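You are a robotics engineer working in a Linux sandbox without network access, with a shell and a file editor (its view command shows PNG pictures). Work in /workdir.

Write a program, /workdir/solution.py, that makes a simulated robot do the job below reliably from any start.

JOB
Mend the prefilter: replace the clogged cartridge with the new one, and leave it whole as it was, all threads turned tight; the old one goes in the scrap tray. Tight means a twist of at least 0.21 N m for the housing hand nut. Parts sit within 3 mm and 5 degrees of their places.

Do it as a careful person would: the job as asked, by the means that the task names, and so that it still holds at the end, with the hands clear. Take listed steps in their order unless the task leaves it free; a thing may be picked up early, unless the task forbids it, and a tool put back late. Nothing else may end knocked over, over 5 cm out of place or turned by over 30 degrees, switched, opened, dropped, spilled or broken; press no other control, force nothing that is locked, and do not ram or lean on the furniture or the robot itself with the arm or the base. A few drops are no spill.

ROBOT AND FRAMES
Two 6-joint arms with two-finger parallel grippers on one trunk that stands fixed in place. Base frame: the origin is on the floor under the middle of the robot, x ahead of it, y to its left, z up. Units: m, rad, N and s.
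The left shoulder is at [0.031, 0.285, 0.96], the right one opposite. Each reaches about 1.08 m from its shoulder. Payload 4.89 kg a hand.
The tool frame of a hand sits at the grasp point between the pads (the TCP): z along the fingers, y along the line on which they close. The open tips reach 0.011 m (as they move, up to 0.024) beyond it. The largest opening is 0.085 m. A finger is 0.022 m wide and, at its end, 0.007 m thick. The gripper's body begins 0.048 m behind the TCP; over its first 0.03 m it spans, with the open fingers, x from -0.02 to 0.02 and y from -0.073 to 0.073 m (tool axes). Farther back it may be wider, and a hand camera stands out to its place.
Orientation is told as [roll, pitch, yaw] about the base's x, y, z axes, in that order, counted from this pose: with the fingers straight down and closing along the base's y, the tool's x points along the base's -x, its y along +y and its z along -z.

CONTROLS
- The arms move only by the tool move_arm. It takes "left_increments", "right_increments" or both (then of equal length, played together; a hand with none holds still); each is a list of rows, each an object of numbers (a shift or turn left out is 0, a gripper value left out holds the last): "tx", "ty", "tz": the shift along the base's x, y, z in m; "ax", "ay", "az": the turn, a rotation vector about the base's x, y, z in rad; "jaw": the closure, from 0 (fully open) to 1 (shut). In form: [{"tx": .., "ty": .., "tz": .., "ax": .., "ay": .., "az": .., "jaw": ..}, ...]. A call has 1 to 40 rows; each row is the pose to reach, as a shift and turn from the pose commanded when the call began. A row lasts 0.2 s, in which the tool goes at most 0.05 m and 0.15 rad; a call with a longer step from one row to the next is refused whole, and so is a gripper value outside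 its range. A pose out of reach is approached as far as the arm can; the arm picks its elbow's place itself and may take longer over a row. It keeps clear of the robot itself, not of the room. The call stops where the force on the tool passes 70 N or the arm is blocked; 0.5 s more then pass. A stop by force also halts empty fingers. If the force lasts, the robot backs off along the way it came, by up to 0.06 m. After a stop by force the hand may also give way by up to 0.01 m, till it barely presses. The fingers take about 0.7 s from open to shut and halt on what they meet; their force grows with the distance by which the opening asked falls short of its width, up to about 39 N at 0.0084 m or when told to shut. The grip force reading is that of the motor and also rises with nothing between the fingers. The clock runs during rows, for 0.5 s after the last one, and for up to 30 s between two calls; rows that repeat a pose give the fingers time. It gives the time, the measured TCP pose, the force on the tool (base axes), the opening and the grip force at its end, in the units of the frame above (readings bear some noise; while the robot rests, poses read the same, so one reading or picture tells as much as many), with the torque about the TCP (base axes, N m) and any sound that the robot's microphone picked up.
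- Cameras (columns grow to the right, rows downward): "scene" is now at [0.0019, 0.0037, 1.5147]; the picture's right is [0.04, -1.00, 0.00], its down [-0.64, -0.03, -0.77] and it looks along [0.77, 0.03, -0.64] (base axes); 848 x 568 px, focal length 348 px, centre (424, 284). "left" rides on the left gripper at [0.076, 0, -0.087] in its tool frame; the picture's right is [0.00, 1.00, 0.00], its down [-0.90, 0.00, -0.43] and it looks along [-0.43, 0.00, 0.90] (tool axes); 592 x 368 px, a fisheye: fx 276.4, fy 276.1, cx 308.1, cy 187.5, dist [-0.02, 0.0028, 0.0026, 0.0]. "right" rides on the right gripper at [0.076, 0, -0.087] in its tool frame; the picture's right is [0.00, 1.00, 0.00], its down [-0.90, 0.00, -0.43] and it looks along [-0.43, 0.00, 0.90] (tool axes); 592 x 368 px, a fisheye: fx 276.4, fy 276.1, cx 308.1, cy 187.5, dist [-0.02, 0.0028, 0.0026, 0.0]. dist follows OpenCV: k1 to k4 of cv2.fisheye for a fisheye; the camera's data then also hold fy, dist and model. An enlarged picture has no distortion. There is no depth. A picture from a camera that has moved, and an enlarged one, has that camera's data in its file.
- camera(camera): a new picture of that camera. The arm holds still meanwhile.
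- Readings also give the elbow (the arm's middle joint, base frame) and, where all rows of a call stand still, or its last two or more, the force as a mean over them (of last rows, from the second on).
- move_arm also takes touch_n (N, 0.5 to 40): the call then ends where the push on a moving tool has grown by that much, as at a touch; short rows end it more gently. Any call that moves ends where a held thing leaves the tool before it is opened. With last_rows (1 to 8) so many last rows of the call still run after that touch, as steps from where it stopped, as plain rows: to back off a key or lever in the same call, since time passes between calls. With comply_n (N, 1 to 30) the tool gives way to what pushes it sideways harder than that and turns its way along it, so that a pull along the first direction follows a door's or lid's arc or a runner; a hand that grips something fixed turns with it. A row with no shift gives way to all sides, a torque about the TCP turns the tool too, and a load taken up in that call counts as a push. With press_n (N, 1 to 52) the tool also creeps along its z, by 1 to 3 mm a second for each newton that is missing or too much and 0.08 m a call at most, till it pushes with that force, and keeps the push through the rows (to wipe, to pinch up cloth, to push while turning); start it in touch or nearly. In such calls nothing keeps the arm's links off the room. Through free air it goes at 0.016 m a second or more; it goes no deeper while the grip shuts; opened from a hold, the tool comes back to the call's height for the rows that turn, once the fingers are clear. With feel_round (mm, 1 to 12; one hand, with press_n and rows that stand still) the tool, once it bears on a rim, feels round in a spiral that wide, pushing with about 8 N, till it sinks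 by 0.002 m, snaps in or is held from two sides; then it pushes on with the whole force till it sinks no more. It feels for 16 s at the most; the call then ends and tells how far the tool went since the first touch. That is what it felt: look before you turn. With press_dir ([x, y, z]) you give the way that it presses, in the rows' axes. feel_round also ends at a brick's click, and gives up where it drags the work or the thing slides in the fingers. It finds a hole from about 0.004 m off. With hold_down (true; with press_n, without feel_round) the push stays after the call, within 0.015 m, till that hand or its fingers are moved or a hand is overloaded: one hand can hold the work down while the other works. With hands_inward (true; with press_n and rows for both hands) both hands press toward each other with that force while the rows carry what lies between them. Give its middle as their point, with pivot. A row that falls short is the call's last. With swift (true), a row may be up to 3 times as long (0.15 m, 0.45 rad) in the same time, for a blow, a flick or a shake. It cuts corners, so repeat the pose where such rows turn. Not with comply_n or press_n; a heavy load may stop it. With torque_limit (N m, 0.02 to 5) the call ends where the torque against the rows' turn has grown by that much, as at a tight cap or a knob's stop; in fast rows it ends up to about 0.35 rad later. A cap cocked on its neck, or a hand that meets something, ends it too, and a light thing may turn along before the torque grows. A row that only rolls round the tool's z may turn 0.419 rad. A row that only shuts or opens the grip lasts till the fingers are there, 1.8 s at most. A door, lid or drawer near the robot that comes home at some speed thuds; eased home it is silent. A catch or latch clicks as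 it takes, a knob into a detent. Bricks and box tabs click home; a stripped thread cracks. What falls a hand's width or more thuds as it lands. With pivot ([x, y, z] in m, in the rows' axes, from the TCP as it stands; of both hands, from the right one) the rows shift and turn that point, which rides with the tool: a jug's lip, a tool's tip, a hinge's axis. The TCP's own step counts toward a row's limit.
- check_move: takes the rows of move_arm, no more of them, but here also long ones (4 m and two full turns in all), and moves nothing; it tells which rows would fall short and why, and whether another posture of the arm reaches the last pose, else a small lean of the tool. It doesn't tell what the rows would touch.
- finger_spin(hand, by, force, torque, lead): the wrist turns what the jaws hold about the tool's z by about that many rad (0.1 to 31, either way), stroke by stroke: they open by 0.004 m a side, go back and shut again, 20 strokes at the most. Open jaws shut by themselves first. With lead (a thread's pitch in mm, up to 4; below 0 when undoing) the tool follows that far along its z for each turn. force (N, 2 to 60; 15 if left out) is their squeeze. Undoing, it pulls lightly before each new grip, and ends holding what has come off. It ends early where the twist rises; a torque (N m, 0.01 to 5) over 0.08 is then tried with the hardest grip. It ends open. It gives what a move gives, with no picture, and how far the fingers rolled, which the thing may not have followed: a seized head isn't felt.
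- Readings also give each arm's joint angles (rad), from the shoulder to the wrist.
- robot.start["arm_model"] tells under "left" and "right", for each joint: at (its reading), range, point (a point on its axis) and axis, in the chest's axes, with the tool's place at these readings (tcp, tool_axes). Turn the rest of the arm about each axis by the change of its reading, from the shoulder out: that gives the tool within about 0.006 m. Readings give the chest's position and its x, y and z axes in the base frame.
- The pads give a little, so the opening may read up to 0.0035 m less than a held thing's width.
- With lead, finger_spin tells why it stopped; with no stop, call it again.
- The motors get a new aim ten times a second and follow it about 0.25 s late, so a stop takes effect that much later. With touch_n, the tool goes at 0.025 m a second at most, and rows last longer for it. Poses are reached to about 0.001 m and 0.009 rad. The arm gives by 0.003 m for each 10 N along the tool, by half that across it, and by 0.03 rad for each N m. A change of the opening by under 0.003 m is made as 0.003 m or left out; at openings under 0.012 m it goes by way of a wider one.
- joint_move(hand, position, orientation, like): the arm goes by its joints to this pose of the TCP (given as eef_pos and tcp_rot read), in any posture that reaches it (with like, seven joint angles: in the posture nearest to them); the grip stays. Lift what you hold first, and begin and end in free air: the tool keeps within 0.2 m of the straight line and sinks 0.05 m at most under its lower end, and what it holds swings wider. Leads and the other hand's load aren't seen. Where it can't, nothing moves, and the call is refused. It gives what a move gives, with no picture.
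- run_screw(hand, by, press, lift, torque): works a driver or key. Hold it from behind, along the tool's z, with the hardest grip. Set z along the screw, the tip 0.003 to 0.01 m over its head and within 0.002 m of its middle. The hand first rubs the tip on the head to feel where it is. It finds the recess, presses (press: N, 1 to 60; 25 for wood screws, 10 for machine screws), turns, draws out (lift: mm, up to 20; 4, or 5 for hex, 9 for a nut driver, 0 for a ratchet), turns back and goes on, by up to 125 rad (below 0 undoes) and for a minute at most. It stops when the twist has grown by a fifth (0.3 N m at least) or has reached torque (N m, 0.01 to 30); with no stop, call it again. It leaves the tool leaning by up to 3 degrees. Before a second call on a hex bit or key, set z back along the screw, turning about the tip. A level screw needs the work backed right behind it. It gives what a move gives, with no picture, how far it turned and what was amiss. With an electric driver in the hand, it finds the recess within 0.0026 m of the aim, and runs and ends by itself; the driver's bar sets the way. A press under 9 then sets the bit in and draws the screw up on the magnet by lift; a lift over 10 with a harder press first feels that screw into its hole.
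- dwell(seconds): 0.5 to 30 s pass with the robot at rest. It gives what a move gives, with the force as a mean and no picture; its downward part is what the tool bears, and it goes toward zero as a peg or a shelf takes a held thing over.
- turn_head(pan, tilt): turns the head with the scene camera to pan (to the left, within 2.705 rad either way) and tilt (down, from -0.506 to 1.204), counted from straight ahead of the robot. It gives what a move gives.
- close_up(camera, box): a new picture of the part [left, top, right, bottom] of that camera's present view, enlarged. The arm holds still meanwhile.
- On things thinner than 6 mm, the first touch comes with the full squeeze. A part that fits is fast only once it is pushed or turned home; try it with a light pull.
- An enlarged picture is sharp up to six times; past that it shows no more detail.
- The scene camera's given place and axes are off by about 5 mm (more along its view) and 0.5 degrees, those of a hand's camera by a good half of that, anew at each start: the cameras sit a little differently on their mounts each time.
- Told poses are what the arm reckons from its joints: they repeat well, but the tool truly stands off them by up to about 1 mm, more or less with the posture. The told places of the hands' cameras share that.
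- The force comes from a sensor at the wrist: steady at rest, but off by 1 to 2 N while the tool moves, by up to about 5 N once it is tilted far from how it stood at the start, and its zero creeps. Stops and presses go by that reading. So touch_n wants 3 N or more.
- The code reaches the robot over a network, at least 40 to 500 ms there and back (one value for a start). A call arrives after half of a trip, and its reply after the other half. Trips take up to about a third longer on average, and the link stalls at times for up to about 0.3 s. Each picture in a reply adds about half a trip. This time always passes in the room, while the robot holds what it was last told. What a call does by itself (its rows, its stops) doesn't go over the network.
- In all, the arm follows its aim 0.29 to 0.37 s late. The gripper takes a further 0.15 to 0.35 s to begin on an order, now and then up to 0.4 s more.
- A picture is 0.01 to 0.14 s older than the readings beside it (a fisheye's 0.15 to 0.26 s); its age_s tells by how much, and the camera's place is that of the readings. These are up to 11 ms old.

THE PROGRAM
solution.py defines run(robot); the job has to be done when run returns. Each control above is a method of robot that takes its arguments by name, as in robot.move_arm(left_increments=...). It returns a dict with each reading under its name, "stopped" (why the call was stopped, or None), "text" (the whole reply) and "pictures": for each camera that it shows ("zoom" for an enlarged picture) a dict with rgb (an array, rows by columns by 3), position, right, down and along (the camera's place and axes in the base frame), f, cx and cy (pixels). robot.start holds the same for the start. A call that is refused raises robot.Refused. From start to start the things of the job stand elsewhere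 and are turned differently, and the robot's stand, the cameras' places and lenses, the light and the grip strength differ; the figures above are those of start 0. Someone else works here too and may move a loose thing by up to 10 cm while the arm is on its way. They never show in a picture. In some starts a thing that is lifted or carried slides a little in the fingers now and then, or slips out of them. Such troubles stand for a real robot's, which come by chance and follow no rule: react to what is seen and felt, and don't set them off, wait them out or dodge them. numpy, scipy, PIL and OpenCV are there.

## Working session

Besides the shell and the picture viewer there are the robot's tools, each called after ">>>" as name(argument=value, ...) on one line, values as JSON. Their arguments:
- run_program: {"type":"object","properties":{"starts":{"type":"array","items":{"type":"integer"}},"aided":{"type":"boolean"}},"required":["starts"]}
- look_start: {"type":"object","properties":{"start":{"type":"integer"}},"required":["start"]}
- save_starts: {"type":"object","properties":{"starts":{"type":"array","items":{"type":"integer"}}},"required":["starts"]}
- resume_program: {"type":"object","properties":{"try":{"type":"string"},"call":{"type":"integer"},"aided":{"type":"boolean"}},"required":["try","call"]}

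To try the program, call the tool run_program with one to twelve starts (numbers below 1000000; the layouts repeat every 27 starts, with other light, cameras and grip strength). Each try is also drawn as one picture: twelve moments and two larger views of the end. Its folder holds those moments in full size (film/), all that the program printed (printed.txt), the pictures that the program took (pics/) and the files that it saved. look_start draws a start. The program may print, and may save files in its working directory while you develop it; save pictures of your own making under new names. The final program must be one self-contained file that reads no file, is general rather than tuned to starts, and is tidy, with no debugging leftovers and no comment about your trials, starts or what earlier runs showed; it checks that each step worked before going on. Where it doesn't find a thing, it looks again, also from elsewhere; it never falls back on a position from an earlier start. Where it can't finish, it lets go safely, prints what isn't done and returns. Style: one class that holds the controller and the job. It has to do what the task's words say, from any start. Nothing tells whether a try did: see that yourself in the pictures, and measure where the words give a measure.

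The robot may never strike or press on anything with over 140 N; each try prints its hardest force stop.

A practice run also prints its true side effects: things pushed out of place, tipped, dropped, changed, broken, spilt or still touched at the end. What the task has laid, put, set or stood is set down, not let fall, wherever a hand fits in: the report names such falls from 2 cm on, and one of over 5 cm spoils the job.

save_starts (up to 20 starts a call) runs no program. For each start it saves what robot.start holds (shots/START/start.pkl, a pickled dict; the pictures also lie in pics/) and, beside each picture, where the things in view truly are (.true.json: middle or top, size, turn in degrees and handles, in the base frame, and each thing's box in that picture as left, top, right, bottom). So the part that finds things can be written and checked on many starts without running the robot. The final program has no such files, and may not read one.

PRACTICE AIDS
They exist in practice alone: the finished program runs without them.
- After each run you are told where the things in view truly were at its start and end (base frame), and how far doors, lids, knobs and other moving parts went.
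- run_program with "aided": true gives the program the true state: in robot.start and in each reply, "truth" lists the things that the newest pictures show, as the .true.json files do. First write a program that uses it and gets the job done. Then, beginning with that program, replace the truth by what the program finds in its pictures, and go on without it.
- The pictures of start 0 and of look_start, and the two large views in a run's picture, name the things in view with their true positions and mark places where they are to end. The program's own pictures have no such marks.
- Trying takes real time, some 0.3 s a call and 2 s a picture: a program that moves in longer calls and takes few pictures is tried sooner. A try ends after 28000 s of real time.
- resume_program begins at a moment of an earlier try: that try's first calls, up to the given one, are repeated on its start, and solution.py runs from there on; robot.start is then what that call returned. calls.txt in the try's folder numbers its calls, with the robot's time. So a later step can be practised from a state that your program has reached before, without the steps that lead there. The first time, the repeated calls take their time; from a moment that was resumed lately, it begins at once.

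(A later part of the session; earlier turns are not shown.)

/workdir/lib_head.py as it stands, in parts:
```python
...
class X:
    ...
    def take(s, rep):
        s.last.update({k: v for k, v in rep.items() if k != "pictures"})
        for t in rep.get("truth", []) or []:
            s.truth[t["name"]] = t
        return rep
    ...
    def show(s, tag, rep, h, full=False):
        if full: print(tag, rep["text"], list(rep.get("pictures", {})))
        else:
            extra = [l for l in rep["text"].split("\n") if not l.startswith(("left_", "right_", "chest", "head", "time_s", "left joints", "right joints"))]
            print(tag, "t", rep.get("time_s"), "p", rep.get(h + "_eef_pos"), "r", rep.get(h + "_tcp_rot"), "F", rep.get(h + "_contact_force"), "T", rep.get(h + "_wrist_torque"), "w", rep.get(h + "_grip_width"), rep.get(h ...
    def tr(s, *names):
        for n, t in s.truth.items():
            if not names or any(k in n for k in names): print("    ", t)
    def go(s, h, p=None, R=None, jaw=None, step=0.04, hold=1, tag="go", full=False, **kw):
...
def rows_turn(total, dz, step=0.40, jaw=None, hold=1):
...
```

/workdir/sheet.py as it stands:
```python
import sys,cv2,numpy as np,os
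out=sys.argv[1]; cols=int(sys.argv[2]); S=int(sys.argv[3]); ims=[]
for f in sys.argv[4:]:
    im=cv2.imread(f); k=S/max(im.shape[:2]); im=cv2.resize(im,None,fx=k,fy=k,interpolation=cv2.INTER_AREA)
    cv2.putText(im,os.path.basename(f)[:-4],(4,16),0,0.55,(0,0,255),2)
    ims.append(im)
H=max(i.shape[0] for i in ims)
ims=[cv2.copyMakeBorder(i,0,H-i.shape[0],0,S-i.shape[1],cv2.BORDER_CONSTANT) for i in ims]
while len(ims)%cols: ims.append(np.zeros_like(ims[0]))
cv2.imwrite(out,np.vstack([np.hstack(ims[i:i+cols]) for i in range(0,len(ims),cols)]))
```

```bash
cd /workdir; d=$(ls -d runs/* | tail -1); echo $d; head -c 5000 $d/printed.txt
```

```text
runs/010_start7
open t 318.4 p [0.7501, -0.0597, 0.8774] r [0.002, 0.002, -2.418] F [-0.7, -0.9, -0.1] T [0.11, -0.1, 0.0] w 0.044 0.0 stop  []
back t 320.7 p [0.7501, -0.0597, 0.8773] r [0.005, 0.0, 0.086] F [-0.3, 0.0, -0.2] T [-0.02, -0.02, 0.02] w 0.044 0.0 stop  []
shut t 322.2 p [0.7501, -0.0599, 0.8773] r [0.004, 0.0, 0.086] F [-0.6, -1.6, 1.1] T [0.27, 0.13, -0.08] w 0.0316 43.3 stop  []
tight t 323.3 p [0.7501, -0.0599, 0.8773] r [0.002, 0.002, 0.057] F [-0.9, -2.1, 1.0] T [0.36, 0.07, -0.01] w 0.0316 42.9 stop  []
tight t 324.4 p [0.7501, -0.0599, 0.8772] r [0.002, 0.002, 0.028] F [-1.1, 0.5, -0.3] T [0.35, -0.16, 0.11] w 0.0316 43.1 stop  []
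tight t 325.5 p [0.7501, -0.0599, 0.8771] r [0.002, 0.002, -0.002] F [-1.1, -1.0, 0.8] T [0.25, 0.05, 0.07] w 0.0316 43.2 stop  []
tight t 326.6 p [0.7501, -0.0599, 0.8771] r [0.0, 0.002, -0.035] F [-0.9, -0.2, 0.0] T [0.39, -0.1, 0.16] w 0.0316 42.8 stop  []
tight t 327.7 p [0.7501, -0.0599, 0.877] r [0.002, 0.002, -0.058] F [-0.3, 0.6, 0.1] T [-0.14, -0.21, 0.25] w 0.0316 42.5 stop  []
tight t 328.8 p [0.7501, -0.0599, 0.877] r [0.0, 0.004, -0.089] F [-0.3, 0.1, 0.6] T [-0.46, 0.06, 0.08] w 0.0316 43.1 stop  []
tight t 329.9 p [0.7501, -0.0599, 0.8769] r [0.002, 0.003, -0.12] F [0.1, -0.4, 0.7] T [0.26, -0.05, 0.31] w 0.0316 42.5 stop  []
tight t 331.1 p [0.7501, -0.0599, 0.8769] r [0.002, 0.003, -0.15] F [0.6, -0.5, 0.3] T [0.06, -0.03, 0.36] w 0.0316 43.0 stop  []
tight t 332.2 p [0.7501, -0.0599, 0.8769] r [0.002, 0.003, -0.178] F [0.3, 0.5, 0.5] T [-0.26, 0.0, 0.32] w 0.0316 42.6 stop  []
tight t 333.3 p [0.7501, -0.0599, 0.8769] r [0.002, 0.003, -0.208] F [-0.1, -0.7, 0.2] T [-0.19, 0.04, 0.21] w 0.0316 42.8 stop  []
tight t 335.4 p [0.75, -0.0599, 0.8769] r [0.002, 0.005, -0.245] F [-1.4, -0.8, -0.5] T [-0.18, 0.12, -0.11] w 0.0312 43.0 stop  []
tight t 336.5 p [0.75, -0.0599, 0.877] r [0.002, 0.007, -0.269] F [-0.2, -0.6, 0.0] T [0.31, -0.07, 0.17] w 0.0312 42.7 stop  []
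tight t 337.6 p [0.7501, -0.0599, 0.877] r [0.002, 0.007, -0.302] F [-0.6, -1.2, -0.1] T [-0.02, 0.07, 0.06] w 0.0312 43.0 stop  []
tight t 338.7 p [0.75, -0.0599, 0.8771] r [0.003, 0.002, -0.333] F [-0.9, -1.8, 0.1] T [0.41, -0.01, 0.06] w 0.0308 43.5 stop  []
tight t 339.8 p [0.75, -0.0599, 0.8772] r [0.003, 0.004, -0.365] F [-0.4, -1.5, -0.6] T [0.15, 0.09, 0.01] w 0.0304 43.7 stop  []
tight t 340.9 p [0.7501, -0.0599, 0.8772] r [0.003, 0.004, -0.396] F [0.4, -0.3, 0.1] T [0.01, -0.03, -0.02] w 0.0304 42.6 stop  []
tight t 341.9 p [0.7501, -0.0599, 0.8773] r [0.002, 0.006, -0.429] F [-0.7, -1.5, 0.1] T [0.27, 0.12, -0.17] w 0.03 42.2 stop  []
tight t 343.0 p [0.7502, -0.06, 0.8774] r [0.002, 0.005, -0.45] F [-0.7, -0.9, 0.1] T [0.22, 0.03, 0.24] w 0.0295 42.6 stop  []
tight t 344.1 p [0.7502, -0.06, 0.8774] r [0.002, 0.007, -0.474] F [-0.2, -0.5, -0.2] T [0.06, -0.13, 0.41] w 0.0295 42.4 stop  []
tight t 345.2 p [0.7502, -0.06, 0.8774] r [0.002, 0.005, -0.504] F [-0.4, -1.3, -0.9] T [0.19, 0.13, 0.34] w 0.0295 42.9 stop  []
tight t 346.3 p [0.7501, -0.06, 0.8774] r [0.002, 0.002, -0.534] F [-0.2, 0.1, -0.5] T [0.15, -0.38, 0.45] w 0.0293 42.6 stop  []
     {'name': 'housing hand nut', 'centre': [0.75, -0.06, 0.861], 'size': [0.032, 0.032, 0.019], 'yaw': 82.0, 'tilt': 0, 'foot_top_z': [0.852, 0.871]}
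open t 348.6 p [0.7501, -0.06, 0.8774] r [0.002, 0.001, -0.544] F [-0.2, -0.7, 0.2] T [0.09, -0.02, 0.01] w 0.0444 0.0 stop  []
     {'name': 'housing hand nut', 'centre': [0.75, -0.06, 0.861], 'size': [0.032, 0.032, 0.019], 'yaw': 82.0, 'tilt': 0, 'foot_top_z': [0.852, 0.871]}
shut t 350.0 p [0.7501, -0.06, 0.8774] r [0.002, 0.003, -0.544] F [2.6, 0.5, -0.1] T [-0.23, 0.31, -0.09] w 0.0295 42.6 stop  []
undo t 351.1 p [0.7501, -0.0599, 0.8774] r [0.002, 0.004, -0.534] F [1.2, -0.1, -0.1] T [-0.23, 0.35, -0.26] w 0.0293 42.8 stop  []
undo t 352.2 p [0.7501, -0.0599, 0.8774] r [0.002, 0.003, -0.513] F [1.2, -0.1, 0.6] T [0.19, -0.23, -0.19] w 0.0293 42.9 stop  []
undo t 353.3 p [0.7501, -0.0599, 0.8773] r [0.002, 0.002, -0.491] F [1.5, 1.1, -0.1] T [-0.44, 0.09, -0.21] w 0.0295 42.4 stop  []
undo t 354.4 p [0.7501, -0.0599, 0.8773] r [0.002, 0.003, -0.473] F [1.2, 1.0, 0.3] T [-0.41, 0.0, -0.24] w 0.0295 42.5 stop  []
undo t 355.4 p [0.7502, -0.0599, 0.8773] r [0.0, 0.004, -0.452] F [-2.3, -1.5, 1.4] T [0.51, -0.13, -0.19] w 0.0295 42.0 stop  []
undo t 356.6 p [0.7502, -0.0599, 0.8773] r [0.0, 0.003, -0.431] F [-1.7, -1.0, 0.9] T [0.38, -0.15, -0.15] w 0.0295 42.4 stop  []
undo t 357.6 p [0.7502, -0.0599, 0.8773] r [0.0, 0.003, -0.409] F [-1.8, -1.6, 1.2] T [0.43, 0.02, -0.12] w 0.0295 43.1 stop  []
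undo t 358.7 p [0.7502, -0.0599, 0.8773] r [0.0, 0.004, -0.394] F [-1.4, -1.5, -0.2] T [0.66, -0.25, -0.03] w 0.0295 42.4 stop  []
undo t 359.8 p [0.7502, -0.0599, 0.8772] r [0.0, 0.004, -0.37] F [0.8, 0.1, -0.1] T [-0.37, -0.01, -0.12] w 0.0295 42.4 stop  []
undo t 360.9 p [0.7502, -0.0599, 0.8772] r [0.0, 0.004, -0.351] F [1.4, 0.3, -0.1] T [-0.22, -0.05, -0.1] w 0.0295 42.7 stop  []
undo t 362.0 p [0.750
```

```bash
cd /workdir; cat lib_head.py > solution.py; cat >> solution.py <<'EOF'
def run(robot):
    x = X(robot); h = "right"
    mv = lambda rows, tag, **kw: (lambda rep: (x.show(tag, rep, h), rep)[1])(x.take(robot.move_arm(**{h + "_increments": rows}, **kw)))
    x.go(h, None, None, jaw=0.48, hold=0, tag="open")
    mv(rows_turn(2.5, 0), "back")
    for tq in (0.25, 0.35, 0.35, 0.45, 0.6):
        rep = x.take(robot.finger_spin(hand=h, by=1.5, lead=1.25, torque=tq)); x.show("spin %g" % tq, rep, h)
        x.take(robot.camera(camera=h)); x.tr("nut")
    x.go(h, None, None, jaw=1, hold=0, tag="shut")
    for i in range(3):
        mv([{"az": 0.02}] * 2, "undo")
        for k in range(3):
            x.show("   dwell", x.take(robot.dwell(seconds=0.5)), h)
    x.take(robot.camera(camera=h)); x.tr("nut")
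EOF
```

```text
(no output)
```

>>> resume_program(try="009_start7", call=179, aided=true)

```text
start 7: the program ran to its end; ended at 403 s after 26 calls; force stops 0; side effects: cf nut is still touched; picture: runs/011_start7/film.png
truly, at the start (base frame, m): new cartridge middle [0.768, -0.201, 0.772], turned -41.0 degrees; filter housing middle [0.75, -0.06, 0.813], turned -90.0 degrees; housing hand nut middle [0.75, -0.06, 0.861], turned -90.0 degrees; scrap tray inside top [0.743, 0.18, 0.744], turned -32.0 degrees; scrap tray middle [0.743, 0.18, 0.755], turned -122.0 degrees
truly, at the end (base frame, m): new cartridge middle [0.768, -0.201, 0.772], turned -41.0 degrees; filter housing middle [0.751, -0.06, 0.813], turned -87.0 degrees; housing hand nut middle [0.75, -0.06, 0.861], turned 74.0 degrees; scrap tray inside top [0.743, 0.18, 0.744], turned -32.0 degrees; scrap tray middle [0.743, 0.18, 0.755], turned -122.0 degrees; leaflet middle [1.058, 0.087, 0.873], turned -94.0 degrees
ped: the twist at the wrist rose to the torque asked for']
     {'name': 'housing hand nut', 'centre': [0.75, -0.06, 0.861], 'size': [0.032, 0.032, 0.019], 'yaw': 78.0, 'tilt': 0, 'foot_top_z': [0.852, 0.871]}
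spin 0.6 t 388.0 p [0.7498, -0.0596, 0.877] r [0.0, 0.009, -0.695] F [-0.7, -0.2, 0.3] T [0.0, -0.09, 0.01] w 0.0444 0.0 stop the twist at the wrist rose to the torque asked for ['fingers rolled: 0.0', 'strokes: 2', 'stopped: the twist at the wrist rose to the torque asked for']
     {'name': 'housing hand nut', 'centre': [0.75, -0.06, 0.861], 'size': [0.032, 0.032, 0.019], 'yaw': 71.0, 'tilt': 0, 'foot_top_z': [0.852, 0.871]}
shut t 390.0 p [0.7498, -0.0596, 0.877] r [0.0, 0.009, -0.698] F [-1.7, -0.5, 2.2] T [-0.24, 0.3, -0.29] w 0.0295 43.3 stop  []
undo t 391.1 p [0.7498, -0.0596, 0.877] r [0.0, 0.009, -0.693] F [-0.3, 0.4, 0.7] T [-0.47, 0.2, -0.43] w 0.0295 42.2 stop  []
   dwell t 392.1 p [0.7498, -0.0596, 0.8769] r [0.0, 0.009, -0.689] F [0.5, 1.3, 0.5] T [-0.52, -0.01, -0.2] w 0.0295 42.8 stop  []
   dwell t 393.2 p [0.7498, -0.0596, 0.8769] r [0.0, 0.009, -0.688] F [0.8, 1.5, 0.4] T [-0.57, 0.1, -0.17] w 0.0295 42.1 stop  []
   dwell t 394.2 p [0.7497, -0.0597, 0.8767] r [0.0, 0.009, -0.686] F [-1.0, -0.3, 0.4] T [0.46, -0.42, -0.08] w 0.0295 42.6 stop  []
undo t 395.3 p [0.7497, -0.0597, 0.8767] r [0.0, 0.009, -0.674] F [0.4, 0.8, 0.3] T [-0.49, 0.07, -0.39] w 0.0295 42.4 stop  []
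   dwell t 396.4 p [0.7497, -0.0597, 0.8766] r [0.0, 0.009, -0.669] F [0.8, 1.1, 0.4] T [-0.51, -0.01, -0.24] w 0.0295 42.5 stop  []
   dwell t 397.4 p [0.7497, -0.0597, 0.8766] r [0.0, 0.009, -0.667] F [-1.0, -0.5, 1.2] T [-0.27, 0.23, -0.35] w 0.0295 43.1 stop  []
   dwell t 398.5 p [0.7497, -0.0597, 0.8765] r [0.0, 0.009, -0.667] F [-0.9, 0.1, 0.4] T [0.44, -0.44, -0.05] w 0.0295 43.0 stop  []
undo t 399.6 p [0.7497, -0.0597, 0.8765] r [0.0, 0.009, -0.653] F [-1.9, -1.1, 1.4] T [-0.17, 0.24, -0.54] w 0.0295 42.8 stop  []
   dwell t 400.7 p [0.7497, -0.0597, 0.8764] r [0.0, 0.009, -0.648] F [-1.0, -1.0, 0.6] T [-0.17, 0.23, -0.4] w 0.0295 42.6 stop  []
   dwell t 401.7 p [0.7497, -0.0597, 0.8764] r [0.0, 0.01, -0.648] F [-1.6, -1.3, -0.2] T [0.63, -0.29, -0.15] w 0.0295 43.1 stop  []
   dwell t 402.8 p [0.7497, -0.0597, 0.8764] r [0.0, 0.01, -0.646] F [0.8, 1.2, 0.0] T [-0.33, -0.2, -0.04] w 0.0295 42.7 stop  []
     {'name': 'housing hand nut', 'centre': [0.75, -0.06, 0.861], 'size': [0.032, 0.032, 0.019], 'yaw': 74.0, 'tilt': 0, 'foot_top_z': [0.852, 0.871]}
```

```bash
cd /workdir; d=$(ls -d runs/* | tail -1); echo $d; head -c 2600 $d/printed.txt
```

```text
runs/011_start7
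open t 318.4 p [0.7502, -0.0597, 0.8775] r [0.002, 0.002, -2.417] F [-0.4, -0.7, -0.2] T [0.1, -0.04, 0.01] w 0.044 0.1 stop  []
back t 320.7 p [0.7502, -0.0597, 0.8774] r [0.005, 0.0, 0.087] F [0.0, -0.2, -0.1] T [0.02, 0.02, 0.02] w 0.044 0.0 stop  []
spin 0.25 t 333.9 p [0.7501, -0.0599, 0.8772] r [0.002, 0.002, -0.139] F [-0.3, 0.4, 0.0] T [-0.08, -0.03, 0.01] w 0.0472 0.0 stop the twist at the wrist rose to the torque asked for ['fingers rolled: 0.14', 'strokes: 2', 'stopped: the twist at the wrist rose to the torque asked for']
     {'name': 'housing hand nut', 'centre': [0.75, -0.06, 0.861], 'size': [0.032, 0.032, 0.019], 'yaw': 88.0, 'tilt': 0, 'foot_top_z': [0.852, 0.871]}
spin 0.35 t 347.9 p [0.75, -0.0598, 0.8772] r [0.0, 0.004, -0.513] F [-1.1, -0.4, -0.4] T [0.04, -0.13, 0.02] w 0.0472 0.0 stop the twist at the wrist rose to the torque asked for ['fingers rolled: 0.14', 'strokes: 2', 'stopped: the twist at the wrist rose to the torque asked for']
     {'name': 'housing hand nut', 'centre': [0.75, -0.06, 0.861], 'size': [0.032, 0.032, 0.019], 'yaw': 82.0, 'tilt': 0, 'foot_top_z': [0.852, 0.871]}
spin 0.35 t 361.3 p [0.7499, -0.0598, 0.8771] r [0.0, 0.005, -0.536] F [-0.4, -0.9, -0.8] T [0.1, -0.04, 0.01] w 0.0444 0.1 stop the twist at the wrist rose to the torque asked for ['fingers rolled: 0.0', 'strokes: 2', 'stopped: the twist at the wrist rose to the torque asked for']
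     {'name': 'housing hand nut', 'centre': [0.75, -0.06, 0.861], 'size': [0.032, 0.032, 0.019], 'yaw': 81.0, 'tilt': 0, 'foot_top_z': [0.852, 0.871]}
spin 0.45 t 374.6 p [0.7498, -0.0596, 0.877] r [0.0, 0.007, -0.593] F [-0.5, -0.8, 0.1] T [0.11, -0.06, 0.01] w 0.0444 0.0 stop the twist at the wrist rose to the torque asked for ['fingers rolled: 0.0', 'strokes: 2', 'stopped: the twist at the wrist rose to the torque asked for']
     {'name': 'housing hand nut', 'centre': [0.75, -0.06, 0.861], 'size': [0.032, 0.032, 0.019], 'yaw': 78.0, 'tilt': 0, 'foot_top_z': [0.852, 0.871]}
spin 0.6 t 388.0 p [0.7498, -0.0596, 0.877] r [0.0, 0.009, -0.695] F [-0.7, -0.2, 0.3] T [0.0, -0.09, 0.01] w 0.0444 0.0 stop the twist at the wrist rose to the torque asked for ['fingers rolled: 0.0', 'strokes: 2', 'stopped: the twist at the wrist rose to the torque asked for']
     {'name': 'housing hand nut', 'centre': [0.75, -0.06, 0.861], 'size': [0.032, 0.032, 0.019], 'yaw': 71.0, 'tilt': 0, 'foot_top_z': [0.852, 0.871]}
shut t 390.0 p [0.7498, -0.0596, 0.877] r [0.0, 0.009, -0.698] F [-1.7, -0.5, 2.2] T [-0.24, 0.3, -0.29] w 0.0295 43.3 stop  []
undo t 391.1 p [0.7498, -0.0596, 0.877] r [0.0, 0
```

```bash
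cd /workdir; cat > col.py <<'EOF'
import json,pickle,cv2
import numpy as np
def project(cam, pts):
    d = np.asarray(pts) - cam["position"]
    x, y, z = d @ cam["right"], d @ cam["down"], d @ cam["along"]
    if cam.get("model") == "fisheye":
        r = np.hypot(x, y)+1e-9; th = np.arctan2(r, z); k=cam["dist"]
        s = th*(1+k[0]*th**2+k[1]*th**4+k[2]*th**6+k[3]*th**8)/r
        return np.stack([cam["cx"]+cam["f"]*x*s, cam["cy"]+cam["fy"]*y*s],-1)
    return np.stack([cam["cx"]+cam["f"]*x/z, cam["cy"]+cam["f"]*y/z],-1)
def load(i):
    s=pickle.load(open(f'shots/{i}/start.pkl','rb')); th={}
    for c in ('scene','left','right'):
        for t in json.load(open(f'shots/{i}/pics/000_{c}.true.json'))['things']: th[t['name']]=t
    return s,th
if __name__=="__main__":
  for c in ('scene','right'):
    print(c)
    for i in range(27):
        s,th=load(i); cam=s['pictures'][c]; im=cam['rgb']
        def at(p):
            u,v=np.round(project(cam,p)-.5).astype(int)
            if not(0<v<im.shape[0] and 0<u<im.shape[1]): return None
            return tuple(int(k) for k in np.median(im[v-1:v+2,u-1:u+2].reshape(-1,3),0))
        H=np.array(th['filter housing']['centre']); C=np.array(th['new cartridge']['centre']); T=np.array(th['scrap tray inside']['top'])
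        print(i,cam['f'],'table',at([H[0]-.13,H[1]+.06,.74]),'hous',at(H+[-.028,0,0]),'cside',at(C+[-.021,0,0]),'ctop',at(C+[0,.012,.032]),'tray',at(T+[.01,0,0]))
EOF
python3 col.py
```

```text
scene
0 347.6 table (105, 157, 143) hous (24, 52, 91) cside (134, 137, 125) ctop (230, 230, 229) tray (200, 62, 62)
1 429.2 table (97, 148, 130) hous (21, 45, 76) cside (112, 121, 106) ctop (234, 235, 228) tray (176, 61, 58)
2 395.7 table (170, 215, 181) hous (35, 61, 90) cside (128, 128, 102) ctop (255, 255, 240) tray (255, 70, 59)
3 352.1 table (151, 205, 169) hous (38, 67, 104) cside (179, 167, 135) ctop (255, 255, 253) tray (255, 92, 82)
4 420.7 table (148, 190, 153) hous (30, 55, 80) cside (155, 144, 113) ctop (238, 233, 207) tray (251, 95, 83)
5 411.9 table (141, 186, 164) hous (23, 47, 71) cside (87, 91, 74) ctop (236, 239, 238) tray (230, 77, 71)
6 331.8 table (98, 132, 109) hous (22, 41, 64) cside (110, 98, 79) ctop (210, 200, 181) tray (175, 53, 46)
7 433.2 table (119, 159, 129) hous (25, 53, 81) cside (143, 139, 109) ctop (230, 225, 208) tray (214, 64, 55)
8 408.2 table (127, 179, 154) hous (22, 47, 72) cside (95, 103, 82) ctop (245, 247, 244) tray (224, 72, 66)
9 320.2 table (149, 203, 169) hous (31, 55, 81) cside (137, 142, 114) ctop (254, 255, 242) tray (251, 96, 85)
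10 351.7 table (165, 208, 167) hous (39, 74, 111) cside (188, 169, 132) ctop (155, 169, 143) tray (255, 90, 77)
11 360.0 table (123, 164, 147) hous (22, 40, 66) cside (87, 99, 87) ctop (126, 122, 108) tray (210, 70, 66)
12 432.2 table (147, 187, 152) hous (30, 57, 84) cside (136, 130, 101) ctop (255, 255, 233) tray (249, 77, 65)
13 433.1 table (116, 168, 147) hous (20, 48, 75) cside (106, 115, 94) ctop (248, 246, 236) tray (221, 76, 71)
14 354.6 table (134, 188, 169) hous (27, 56, 89) cside (156, 150, 131) ctop (246, 247, 241) tray (221, 75, 72)
15 359.4 table (131, 191, 166) hous (27, 61, 100) cside (140, 148, 126) ctop (254, 255, 255) tray (229, 73, 68)
16 348.6 table (141, 182, 148) hous (27, 51, 71) cside (124, 124, 94) ctop (255, 255, 237) tray (240, 80, 67)
17 439.1 table (130, 161, 134) hous (25, 46, 72) cside (121, 112, 87) ctop (190, 168, 148) tray (216, 56, 48)
18 406.3 table (107, 149, 126) hous (28, 49, 83) cside (133, 126, 105) ctop (107, 140, 117) tray (194, 61, 54)
19 419.3 table (150, 200, 170) hous (27, 52, 75) cside (117, 123, 97) ctop (255, 255, 255) tray (255, 104, 95)
20 381.4 table (105, 154, 133) hous (24, 52, 87) cside (138, 141, 120) ctop (106, 141, 126) tray (206, 67, 64)
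21 343.0 table (128, 185, 161) hous (25, 54, 85) cside (120, 126, 99) ctop (238, 242, 238) tray (219, 83, 79)
22 353.7 table (147, 213, 188) hous (35, 76, 122) cside (171, 179, 154) ctop (255, 255, 255) tray (255, 104, 99)
23 356.9 table (144, 195, 165) hous (33, 64, 97) cside (147, 148, 118) ctop (255, 255, 244) tray (241, 83, 75)
24 423.2 table (106, 139, 117) hous (17, 35, 53) cside (93, 89, 73) ctop (224, 209, 193) tray (191, 54, 48)
25 391.0 table (118, 163, 134) hous (25, 52, 81) cside (137, 129, 105) ctop (248, 235, 219) tray (222, 71, 63)
26 427.1 table (116, 158, 137) hous (24, 51, 85) cside (148, 143, 123) ctop (241, 227, 215) tray (207, 66, 62)
right
0 276.4 table (138, 190, 172) hous (34, 68, 111) cside (151, 149, 127) ctop (254, 255, 255) tray (252, 89, 87)
1 276.4 table (157, 218, 187) hous (45, 51, 44) cside (148, 153, 127) ctop (255, 255, 254) tray (254, 90, 83)
2 276.4 table (191, 243, 209) hous (43, 41, 34) cside (172, 169, 137) ctop (254, 252, 251) tray (255, 98, 88)
3 276.4 table (137, 185, 159) hous (30, 59, 93) cside (131, 128, 104) ctop (217, 221, 225) tray (216, 88, 81)
4 276.4 table (174, 230, 192) hous (41, 76, 99) cside (147, 150, 117) ctop (252, 255, 254) tray (255, 108, 98)
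5 276.4 table (139, 175, 149) hous (27, 27, 19) cside (97, 99, 77) ctop (223, 214, 211) tray (222, 71, 64)
6 276.4 table (135, 181, 150) hous (30, 60, 91) cside (136, 129, 105) ctop (232, 229, 222) tray (226, 72, 62)
7 276.4 table (176, 224, 186) hous (46, 81, 113) cside (187, 176, 141) ctop (255, 255, 255) tray (255, 105, 93)
8 276.4 table (144, 197, 167) hous (33, 38, 30) cside (105, 111, 86) ctop (246, 244, 242) tray (236, 82, 74)
9 276.4 table (161, 223, 199) hous (47, 50, 43) cside (119, 129, 107) ctop (251, 255, 254) tray (255, 111, 107)
10 276.4 table (172, 227, 190) hous (112, 99, 85) cside (187, 173, 139) ctop (255, 255, 255) tray (253, 107, 97)
11 276.4 table (215, 255, 255) hous (54, 59, 50) cside (176, 182, 158) ctop (255, 255, 255) tray (255, 148, 144)
12 276.4 table (140, 180, 145) hous (29, 53, 74) cside (138, 130, 99) ctop (244, 238, 222) tray (234, 84, 72)
13 276.4 table (138, 200, 178) hous (34, 38, 31) cside (131, 142, 120) ctop (254, 254, 254) tray (244, 83, 79)
14 276.4 table (148, 203, 183) hous (34, 69, 115) cside (140, 139, 120) ctop (243, 245, 245) tray (238, 98, 94)
15 276.4 table (152, 214, 191) hous (35, 71, 107) cside (145, 155, 132) ctop (249, 253, 253) tray (239, 86, 80)
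16 276.4 table (151, 201, 170) hous (32, 63, 91) cside (129, 132, 102) ctop (238, 242, 248) tray (235, 87, 78)
17 276.4 table (157, 212, 183) hous (37, 69, 99) cside (157, 160, 133) ctop (255, 254, 255) tray (254, 86, 77)
18 276.4 table (149, 204, 173) hous (60, 61, 50) cside (162, 153, 120) ctop (255, 254, 254) tray (255, 96, 88)
19 276.4 table (167, 213, 177) hous (36, 60, 75) cside (119, 122, 91) ctop (255, 255, 252) tray (253, 88, 77)
20 276.4 table (130, 175, 150) hous (31, 60, 90) cside (142, 138, 110) ctop (252, 245, 239) tray (233, 74, 68)
21 276.4 table (165, 231, 210) hous (37, 34, 27) cside (154, 164, 143) ctop (250, 254, 255) tray (252, 110, 106)
22 276.4 table (185, 247, 220) hous (46, 84, 122) cside (185, 185, 155) ctop (253, 253, 254) tray (255, 141, 135)
23 276.4 table (179, 243, 205) hous (37, 38, 44) cside (180, 179, 144) ctop (255, 255, 254) tray (255, 115, 104)
24 276.4 table (153, 203, 173) hous (49, 76, 98) cside (130, 135, 109) ctop (255, 255, 255) tray (254, 79, 72)
25 276.4 table (145, 208, 180) hous (42, 45, 36) cside (149, 152, 126) ctop (254, 255, 255) tray (254, 97, 90)
26 276.4 table (128, 176, 152) hous (30, 62, 98) cside (152, 149, 121) ctop (254, 252, 248) tray (233, 81, 76)
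```

```bash
cd /workdir; cat > vis.py <<'EOF'
import cv2
import numpy as np
from scipy.optimize import least_squares
from scipy.spatial.transform import Rotation

UP = np.array([0.0, 0.0, 1.0])
# radius, height, lower end of the wide body, radius of the top hole, colour
PARTS = {
    "nut": dict(radius=0.0155, height=0.019, body=0.012, hole=0.0040, colour="dark"),
    "housing": dict(radius=0.0287, height=0.078, body=0.078, hole=0.0045, colour="blue"),
    "new cartridge": dict(radius=0.0210, height=0.064, body=0.064, hole=0.0045, colour="white"),
    "old cartridge": dict(radius=0.0210, height=0.064, body=0.064, hole=0.0045, colour="soiled"),
}

def unit(v):
    return v / (np.linalg.norm(v, axis=-1, keepdims=True) + 1e-12)

def ramp(x, low, high):
    return np.clip((x - low) / (high - low), 0.0, 1.0)

def project(view, points):
    d = np.asarray(points) - view["position"]
    x, y, z = d @ view["right"], d @ view["down"], d @ view["along"]
    if view.get("model") == "fisheye":
        r = np.hypot(x, y) + 1e-9
        a = np.arctan2(r, z)
        scale = a * np.polyval([*view["dist"][::-1], 1.0], a * a) / r
    else:
        scale = 1.0 / np.maximum(z, 1e-3)
    return np.stack([view["cx"] - 0.5 + view["f"] * x * scale,
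                     view["cy"] - 0.5 + view.get("fy", view["f"]) * y * scale], -1)

def sample(image, pixels):
    flat = np.clip(pixels, -9, 9999).reshape(-1, 2).astype(np.float32)
    count = len(flat)
    flat = np.pad(flat, ((0, -count % 1024), (0, 0))).reshape(-1, 1024, 2)
    out = cv2.remap(image, flat, None, cv2.INTER_LINEAR, borderValue=0)
    return out.reshape(-1, *image.shape[2:])[:count].reshape(pixels.shape[:-1] + image.shape[2:])

def colours(rgb):
    rgb = cv2.GaussianBlur(rgb.astype(np.float32), (0, 0), 0.8) + 6.0
    red, blue = np.log(rgb[..., 0] / rgb[..., 1]), np.log(rgb[..., 2] / rgb[..., 1])
    light = rgb.max(-1)
    greenish = (red < -0.12) & (red > -0.55) & (blue < 0.02) & (blue > -0.35) & (light > 70)
    level = np.median(light[greenish]) if greenish.mean() > 0.01 else 180.0
    tint = np.median(red[greenish]) if greenish.mean() > 0.01 else -0.28
    light = light / level
    not_green = ramp(red - tint, 0.08, 0.16)
    maps = dict(
        bench=(1 - not_green) * ramp(red - tint, -0.35, -0.25) * ramp(blue, 0.08, 0.02) * ramp(light, 0.4, 0.55),
        blue=ramp(blue, 0.10, 0.22) * ramp(blue - red, 0.15, 0.3),
        red=ramp(red, 0.35, 0.55) * ramp(blue, -0.45, -0.3),
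        white=not_green * ramp(red, 0.3, 0.2) * ramp(blue, -0.5, -0.4) * ramp(blue, 0.2, 0.1) * ramp(light, 0.35, 0.5),
        brown=ramp(red, 0.15, 0.3) * ramp(blue, -0.35, -0.5),
        dark=ramp(light, 0.62, 0.48) * ramp(np.abs(blue - red), 0.4, 0.25) * ramp(red, 0.4, 0.25))
    maps["soiled"] = np.maximum(maps["white"], maps["brown"])
    return {k: v.astype(np.float32) for k, v in maps.items()}

def outline(eye, top, axis, radius, length, count):
    """Points round the silhouette of cylinders (N x 3 tops and axes): N x 4*count x 3, top arc, side, foot arc, side."""
    to_eye = eye - top
    rise = np.sum(to_eye * axis, -1, keepdims=True)
    flat = to_eye - rise * axis
    e1 = unit(flat); e2 = np.cross(axis, e1)
    half = np.arccos(np.minimum(radius / (np.linalg.norm(flat, axis=-1, keepdims=True) + 1e-9), 1.0))
    s = (np.arange(count) + 0.5) / count
    near, far = half * (2 * s - 1), half + (2 * np.pi - 2 * half) * s
    angle = np.concatenate([np.where(rise > 0, far, near), -half + 0 * s, np.where(rise < -length, far, near), half + 0 * s], -1)
    depth = np.concatenate([0 * s, s, 1 + 0 * s, s]) * length
    radial = np.cos(angle)[..., None] * e1[:, None] + np.sin(angle)[..., None] * e2[:, None]
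    return top[:, None] + radius * radial - depth[:, None] * axis[:, None], radial

def match(view, part, tops, axes, margin):
    spec = PARTS[part]
    likeness = view["colours"][spec["colour"]]
    axes = np.broadcast_to(axes, tops.shape)
    scores = []
    for i in range(0, len(tops), 4000):
        top, axis = tops[i:i + 4000], axes[i:i + 4000]
        def mean(grow):
            points, _ = outline(view["position"], top + grow * axis, axis, spec["radius"] + grow, spec["body"] + 2 * grow, 6)
            return sample(likeness, project(view, points)).mean(-1)
        scores.append(0.7 * mean(-margin) + 0.3 * mean(-0.4 * min(spec["radius"], spec["body"])) - mean(margin))
    scores = np.concatenate(scores)
    best = int(np.argmax(scores))
    return tops[best], axes[best], float(scores[best])

def edges(view, part, top, axis, with_hole):
    spec = PARTS[part]; n = 28
    points, radial = (a[0] for a in outline(view["position"], top[None], axis[None], spec["radius"], spec["body"], n))
    tangent = np.cross(axis, radial)
    tangent[n:2 * n] = tangent[3 * n:] = axis
    inner = np.tile(top - 0.5 * spec["body"] * axis, (4 * n, 1))
    kind = np.zeros(4 * n, int)
    rise = (view["position"] - top) @ axis
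    if rise > 0.01:
        rim = radial[2 * n:3 * n]
        extra = [(top + spec["radius"] * rim, rim, 1)]
        if with_hole:
            ring = np.vstack([radial[:n:2], rim[::2]])
            extra.append((top + spec["hole"] * ring, ring, 2))
        for p, r, k in extra:
            points, tangent = np.vstack([points, p]), np.vstack([tangent, np.cross(axis, r)])
            inner, kind = np.vstack([inner, np.tile(top, (len(p), 1))]), np.r_[kind, [k] * len(p)]
    pixel = project(view, points)
    along = unit(project(view, points + 1e-4 * tangent) - pixel)
    normal = along[:, ::-1] * [1, -1]
    normal *= np.sign(np.sum(normal * (pixel - project(view, inner)), -1))[:, None]
    return points, pixel, normal, along, kind

def fit(view, part, top, axis, freedom, with_hole=True, reaches=(14, 9, 6, 4, 3), debug=None):
    """freedom: rows of (shift, turn) one sigma each"""
    likeness = view["colours"][PARTS[part]["colour"]]
    image = np.sqrt(cv2.GaussianBlur(view["rgb"].astype(np.float32), (0, 0), 0.9))
    freedom = np.asarray(freedom)
    def moved(q, points):
        step = q @ freedom
        return top + step[:3] + Rotation.from_rotvec(step[3:]).apply(points)
    q = np.zeros(len(freedom))
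    for reach in reaches:
        turn = Rotation.from_rotvec((q @ freedom)[3:])
        now = moved(q, np.zeros(3))
        points, pixel, normal, along, kind = edges(view, part, now, turn.apply(axis), with_hole)
        local = turn.inv().apply(points - now)
        steps = np.arange(-reach, reach + 0.1, 0.5)
        line = pixel[:, None] + steps[:, None] * normal[:, None]
        def across(picture, offset):
            return np.mean([sample(picture, line + (offset * normal + k * along)[:, None]) for k in (-1.5, 0, 1.5)], 0)
        change = across(image, 1.0) - across(image, -1.0)
        inside, outside = across(likeness, -3.5), across(likeness, 3.5)
        sharp = np.choose(kind[:, None], [np.linalg.norm(change, axis=-1), -change.sum(-1) / 1.7, change.sum(-1) / 1.7])
        gate = np.choose(kind[:, None], [inside * (1 - 0.85 * outside), outside, outside])
        peak = np.zeros(sharp.shape, bool)
        peak[:, 1:-1] = (sharp[:, 1:-1] >= sharp[:, :-2]) & (sharp[:, 1:-1] > sharp[:, 2:]) & (sharp[:, 1:-1] > 0.25)
        merit = np.where(peak, np.sqrt(np.abs(sharp)) * gate * np.exp(-0.5 * (steps / reach) ** 2), 0)
        best = np.clip(merit.argmax(1), 1, len(steps) - 2)
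        rows = np.arange(len(best))
        a, b, c = (sharp[rows, best + k] for k in (-1, 0, 1))
        found = pixel + (steps[best] + 0.25 * (a - c) / np.minimum(a - 2 * b + c, -1e-6))[:, None] * normal
        size = view["rgb"].shape[1::-1]
        good = (merit.max(1) > 0.2) & np.all((found > 4) & (found < np.array(size) - 5), -1)
        if good.sum() < 12:
            return top, axis, 0.0
        def misses(q):
            return np.sum((project(view, moved(q, local[good])) - found[good]) * normal[good], -1)
        scale = max(reach / 5, 0.6)
        q = least_squares(lambda q: np.r_[misses(q), 0.7 * scale * np.tanh(0) + q], q, loss="cauchy", f_scale=scale).x
    if debug is not None: debug.update(pixel=project(view, moved(q, local)), found=found, good=good, miss=misses(q), kind=kind)
    return moved(q, np.zeros(3)), Rotation.from_rotvec((q @ freedom)[3:]).apply(axis), float(np.sum(np.abs(misses(q)) < 1.5) / len(good))

def grid(centre, spans, step):
    axes = [np.arange(-s, s + step / 2, step) if s else np.zeros(1) for s in spans]
    return centre + np.stack(np.meshgrid(*axes, indexing="ij"), -1).reshape(-1, 3)
EOF
cat > t1.py <<'EOF'
from vis import *
import json,time
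def loadpic(f):
    v={k:(np.array(x) if isinstance(x,list) and k!='dist' else x) for k,x in json.load(open(f+'.json')).items()}
    v['rgb']=cv2.imread(f+'.png')[...,::-1].copy(); v['colours']=colours(v['rgb']); return v
def draw(v,dbg):
    im=np.ascontiguousarray(v['rgb'][...,::-1])
    if 'pixel' in dbg:
        for p in dbg['pixel']: cv2.circle(im,(int(p[0]*16),int(p[1]*16)),16,(0,255,255),-1,cv2.LINE_AA,4)
        for p,m in zip(dbg['found'][dbg['good']],dbg['miss']): cv2.circle(im,(int(p[0]*16),int(p[1]*16)),24,(0,255,0) if abs(m)<1.5 else (0,0,255),-1,cv2.LINE_AA,4)
    return im
if __name__=="__main__":
  cases=[('004_start7/pics/003_zoom','nut',[.75,-.06,.871],True),('004_start7/pics/003_zoom','housing',[.75,-.06,.852],False),
  ('006_start7/pics/101_zoom','nut',[.661,-.151,.759],True),('006_start7/pics/107_zoom','housing',[.75,-.06,.852],False),
  ('006_start7/pics/115_zoom','housing',[.75,-.06,.963],True),('006_start7/pics/115_zoom','new cartridge',[.768,-.201,.804],True),
  ('006_start7/pics/125_zoom','old cartridge',[.75,-.06,.838],False),('006_start7/pics/133_zoom','old cartridge',[.75,-.06,.9585],True),
  ('009_start7/pics/163_zoom','housing',[.623,-.213,.818],True),('009_start7/pics/169_zoom','housing',[.75,-.06,.961],True),
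  ('008_start7/pics/182_zoom','nut',[.75,-.06,.9035],True),('002_start0/pics/002_zoom','new cartridge',[.877,-.168,.804],True)]
  for i,(f,part,tr,hole) in enumerate(cases):
    v=loadpic('runs/'+f); t=time.time(); tr=np.array(tr)
    sc='002_' in f
    top,ax,s=match(v,part,grid(tr,(.016,.016,0) if sc else (.008,.008,.004),.002 if sc else .001),UP,.0015)
    dbg={}
    top2,ax2,sup=fit(v,part,top,UP,np.diag([.01,.01,.01,.01,.01,0])[:5],hole,debug=dbg)
    print(f,part,'match',np.round((top-tr)*1e3,1),round(s,2),'fit',np.round((top2-tr)*1e3,2),np.round(ax2[:2],3),round(sup,2),round(time.time()-t,2), 'miss by kind',[np.round(np.median(dbg['miss'][dbg['kind'][dbg['good']]==k]),2) for k in range(3) if (dbg['kind'][dbg['good']]==k).any()])
    cv2.imwrite(f'v/f{i:02d}.png',draw(v,dbg))
EOF
python3 t1.py; python3 sheet.py v/a.png 4 500 v/f??.png
```

```text
004_start7/pics/003_zoom nut match [-4.  2.  3.] 0.99 fit [-5.36  1.87  7.72] [ 0.049 -0.003] 0.73 0.06 miss by kind [np.float64(0.0), np.float64(0.45), np.float64(-0.5)]
004_start7/pics/003_zoom housing match [-1.  3.  2.] 0.69 fit [-2.69  2.    3.72] [-0.012 -0.009] 0.69 0.06 miss by kind [np.float64(-0.15), np.float64(0.68)]
006_start7/pics/101_zoom nut match [-5.  2.  4.] 0.98 fit [-5.4   2.36  8.04] [ 0.048 -0.01 ] 0.82 0.05 miss by kind [np.float64(-0.01), np.float64(0.81), np.float64(-0.37)]
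006_start7/pics/107_zoom housing match [2. 3. 1.] 0.72 fit [-4.38  0.66  1.2 ] [-0.002 -0.004] 0.54 0.07 miss by kind [np.float64(-0.07), np.float64(-0.02)]
006_start7/pics/115_zoom housing match [ 1.  2. -1.] 0.73 fit [-3.77  0.74  0.9 ] [-0.004 -0.002] 0.74 0.06 miss by kind [np.float64(0.05), np.float64(-0.39), np.float64(0.17)]
006_start7/pics/115_zoom new cartridge match [-5.  4.  4.] 0.94 fit [-6.37  5.01  5.72] [-0.02   0.018] 0.82 0.06 miss by kind [np.float64(-0.01), np.float64(-0.08), np.float64(0.41)]
006_start7/pics/125_zoom old cartridge match [-4.  1.  3.] 0.73 fit [-5.76  0.15  1.79] [-0.013 -0.007] 0.71 0.06 miss by kind [np.float64(0.01), np.float64(-0.24)]
006_start7/pics/133_zoom old cartridge match [-5.  0.  2.] 0.67 fit [-4.91 -0.16  1.74] [-0.001 -0.008] 0.8 0.05 miss by kind [np.float64(-0.15), np.float64(-0.27), np.float64(0.2)]
009_start7/pics/163_zoom housing match [ 1.  2. -2.] 0.92 fit [-2.8   0.61  2.  ] [-0.004 -0.006] 0.92 0.05 miss by kind [np.float64(0.02), np.float64(-0.12), np.float64(0.26)]
009_start7/pics/169_zoom housing match [1. 2. 0.] 0.78 fit [-2.84  0.93  1.7 ] [-0.002 -0.006] 0.87 0.05 miss by kind [np.float64(-0.06), np.float64(-0.09), np.float64(0.17)]
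008_start7/pics/182_zoom nut match [ 4.  2. -4.] 0.71 fit [-2.17  1.73  2.57] [-0.036  0.002] 0.6 0.06 miss by kind [np.float64(0.06), np.float64(-0.29), np.float64(-1.06)]
002_start0/pics/002_zoom new cartridge match [ 0. -6.  0.] 0.92 fit [-19.13  -1.92  14.92] [-0.036  0.003] 0.93 0.04 miss by kind [np.float64(-0.16), np.float64(-0.05), np.float64(0.36)]
```

View /workdir/v/a.png

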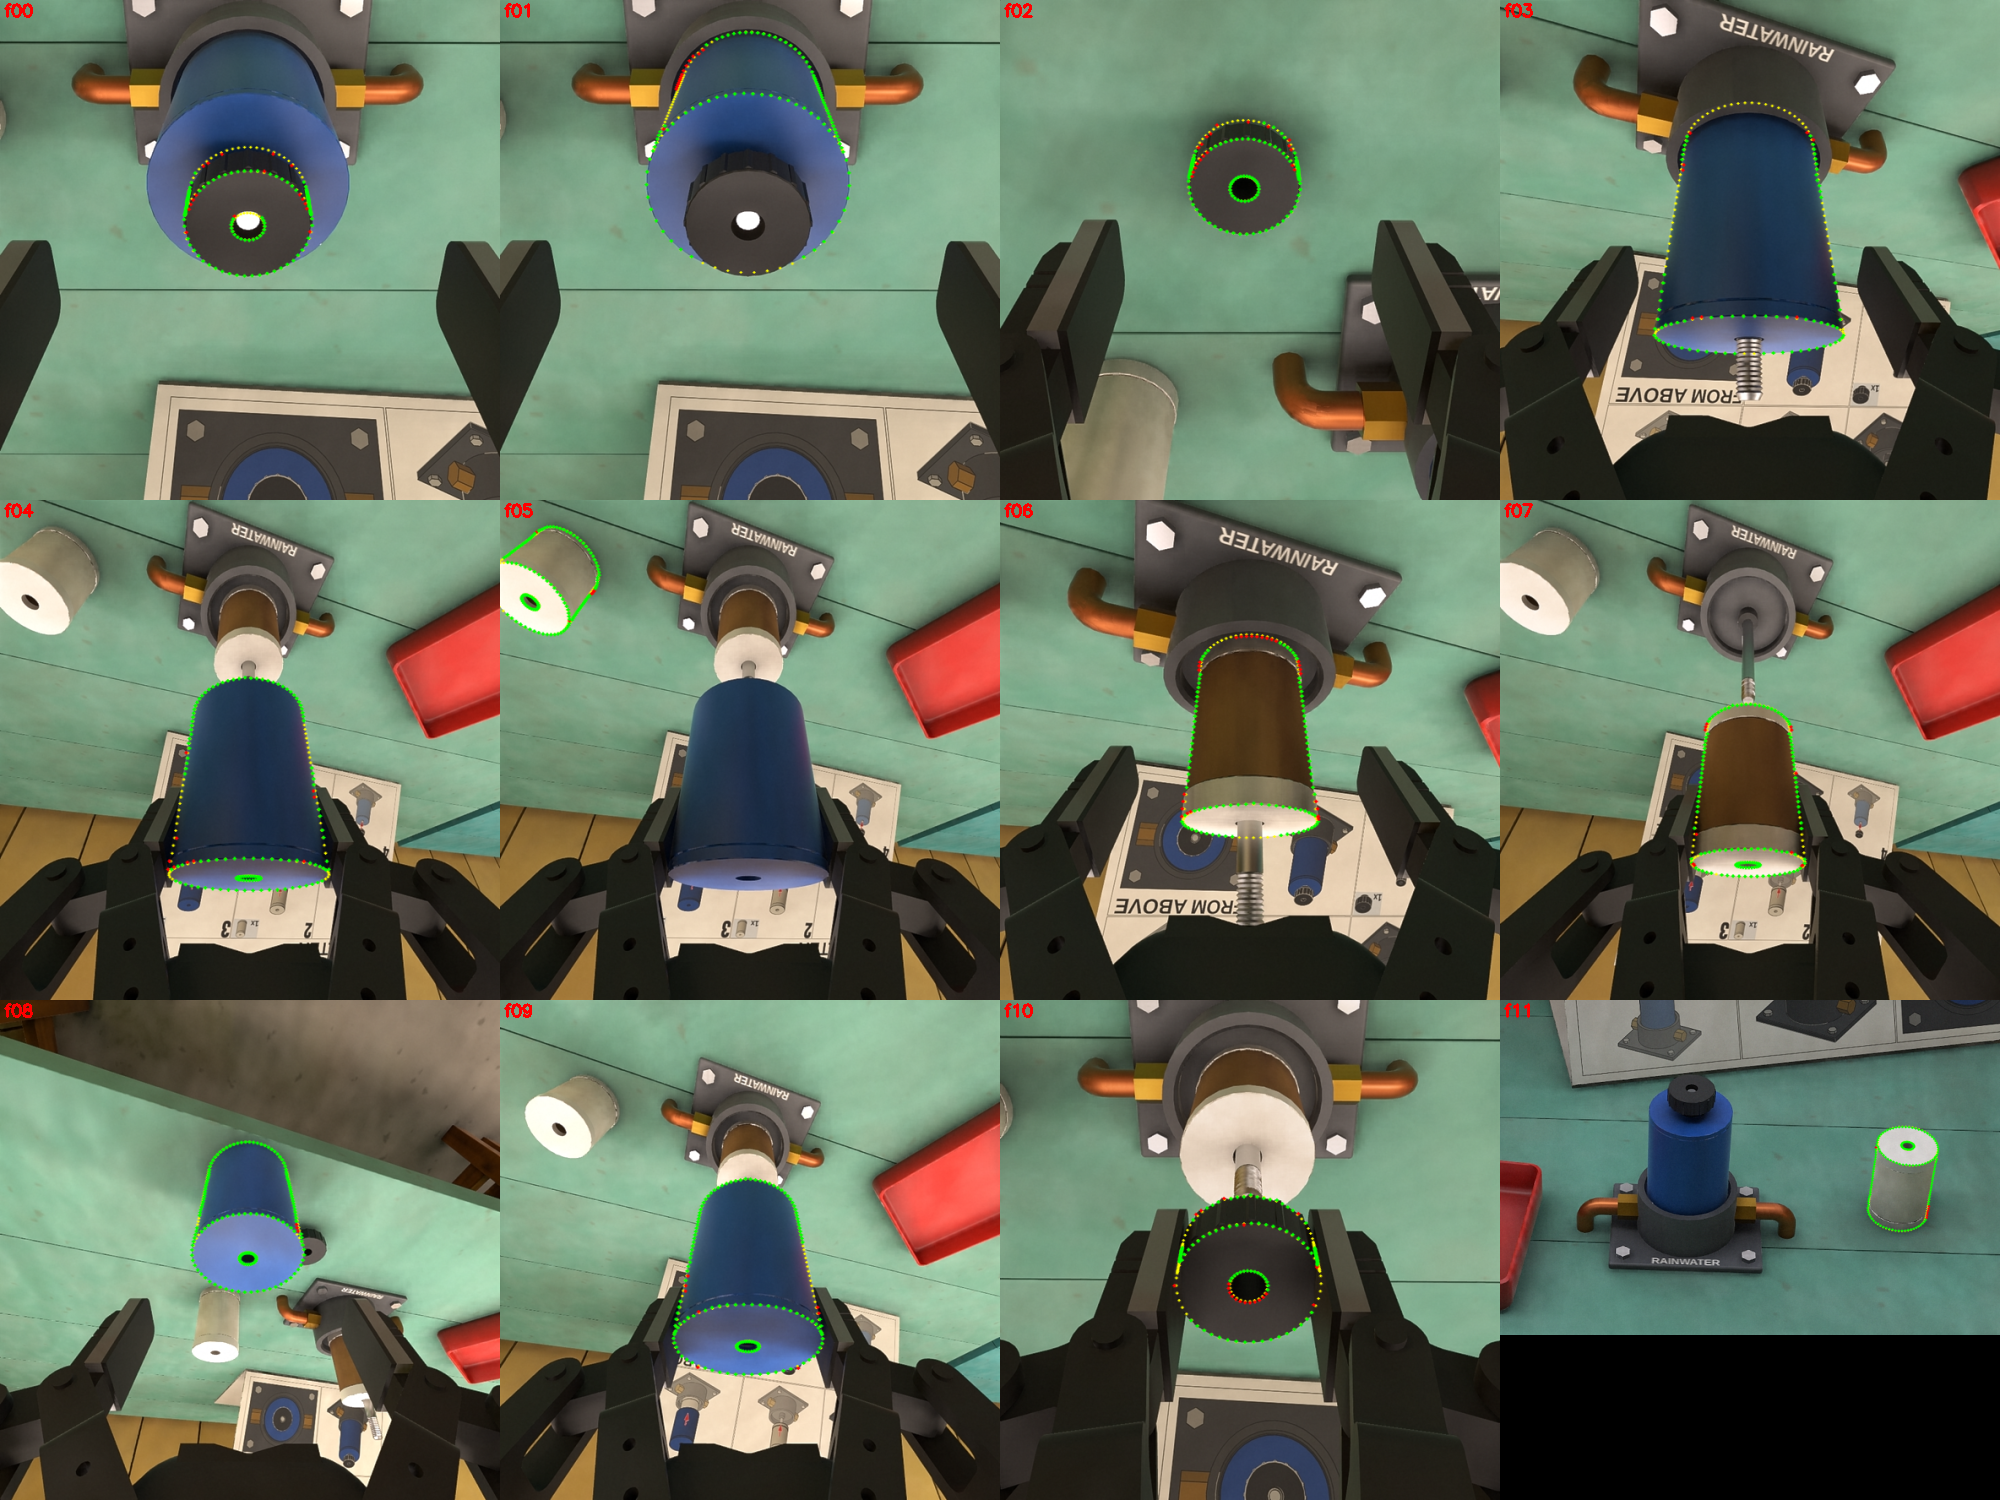

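```bash
cd /workdir; python3 - <<'EOF'
import cv2,numpy as np
def crop(f,x,y,w,g=1.0):
    im=cv2.imread('runs/'+f+'.png')[y:y+w,x:x+w]
    im=(255*(im/255.)**g).astype(np.uint8)
    return cv2.resize(im,(640,640),interpolation=cv2.INTER_CUBIC)
a=[crop('006_start7/pics/101_zoom',210,130,160,.55),crop('008_start7/pics/182_zoom',190,215,210,.55),crop('006_start7/pics/133_zoom',185,230,230),crop('002_start0/pics/002_zoom',590,205,195)]
cv2.imwrite('v/a.png',np.vstack([np.hstack(a[:2]),np.hstack(a[2:])]))
EOF
```

```text
(no output)
```

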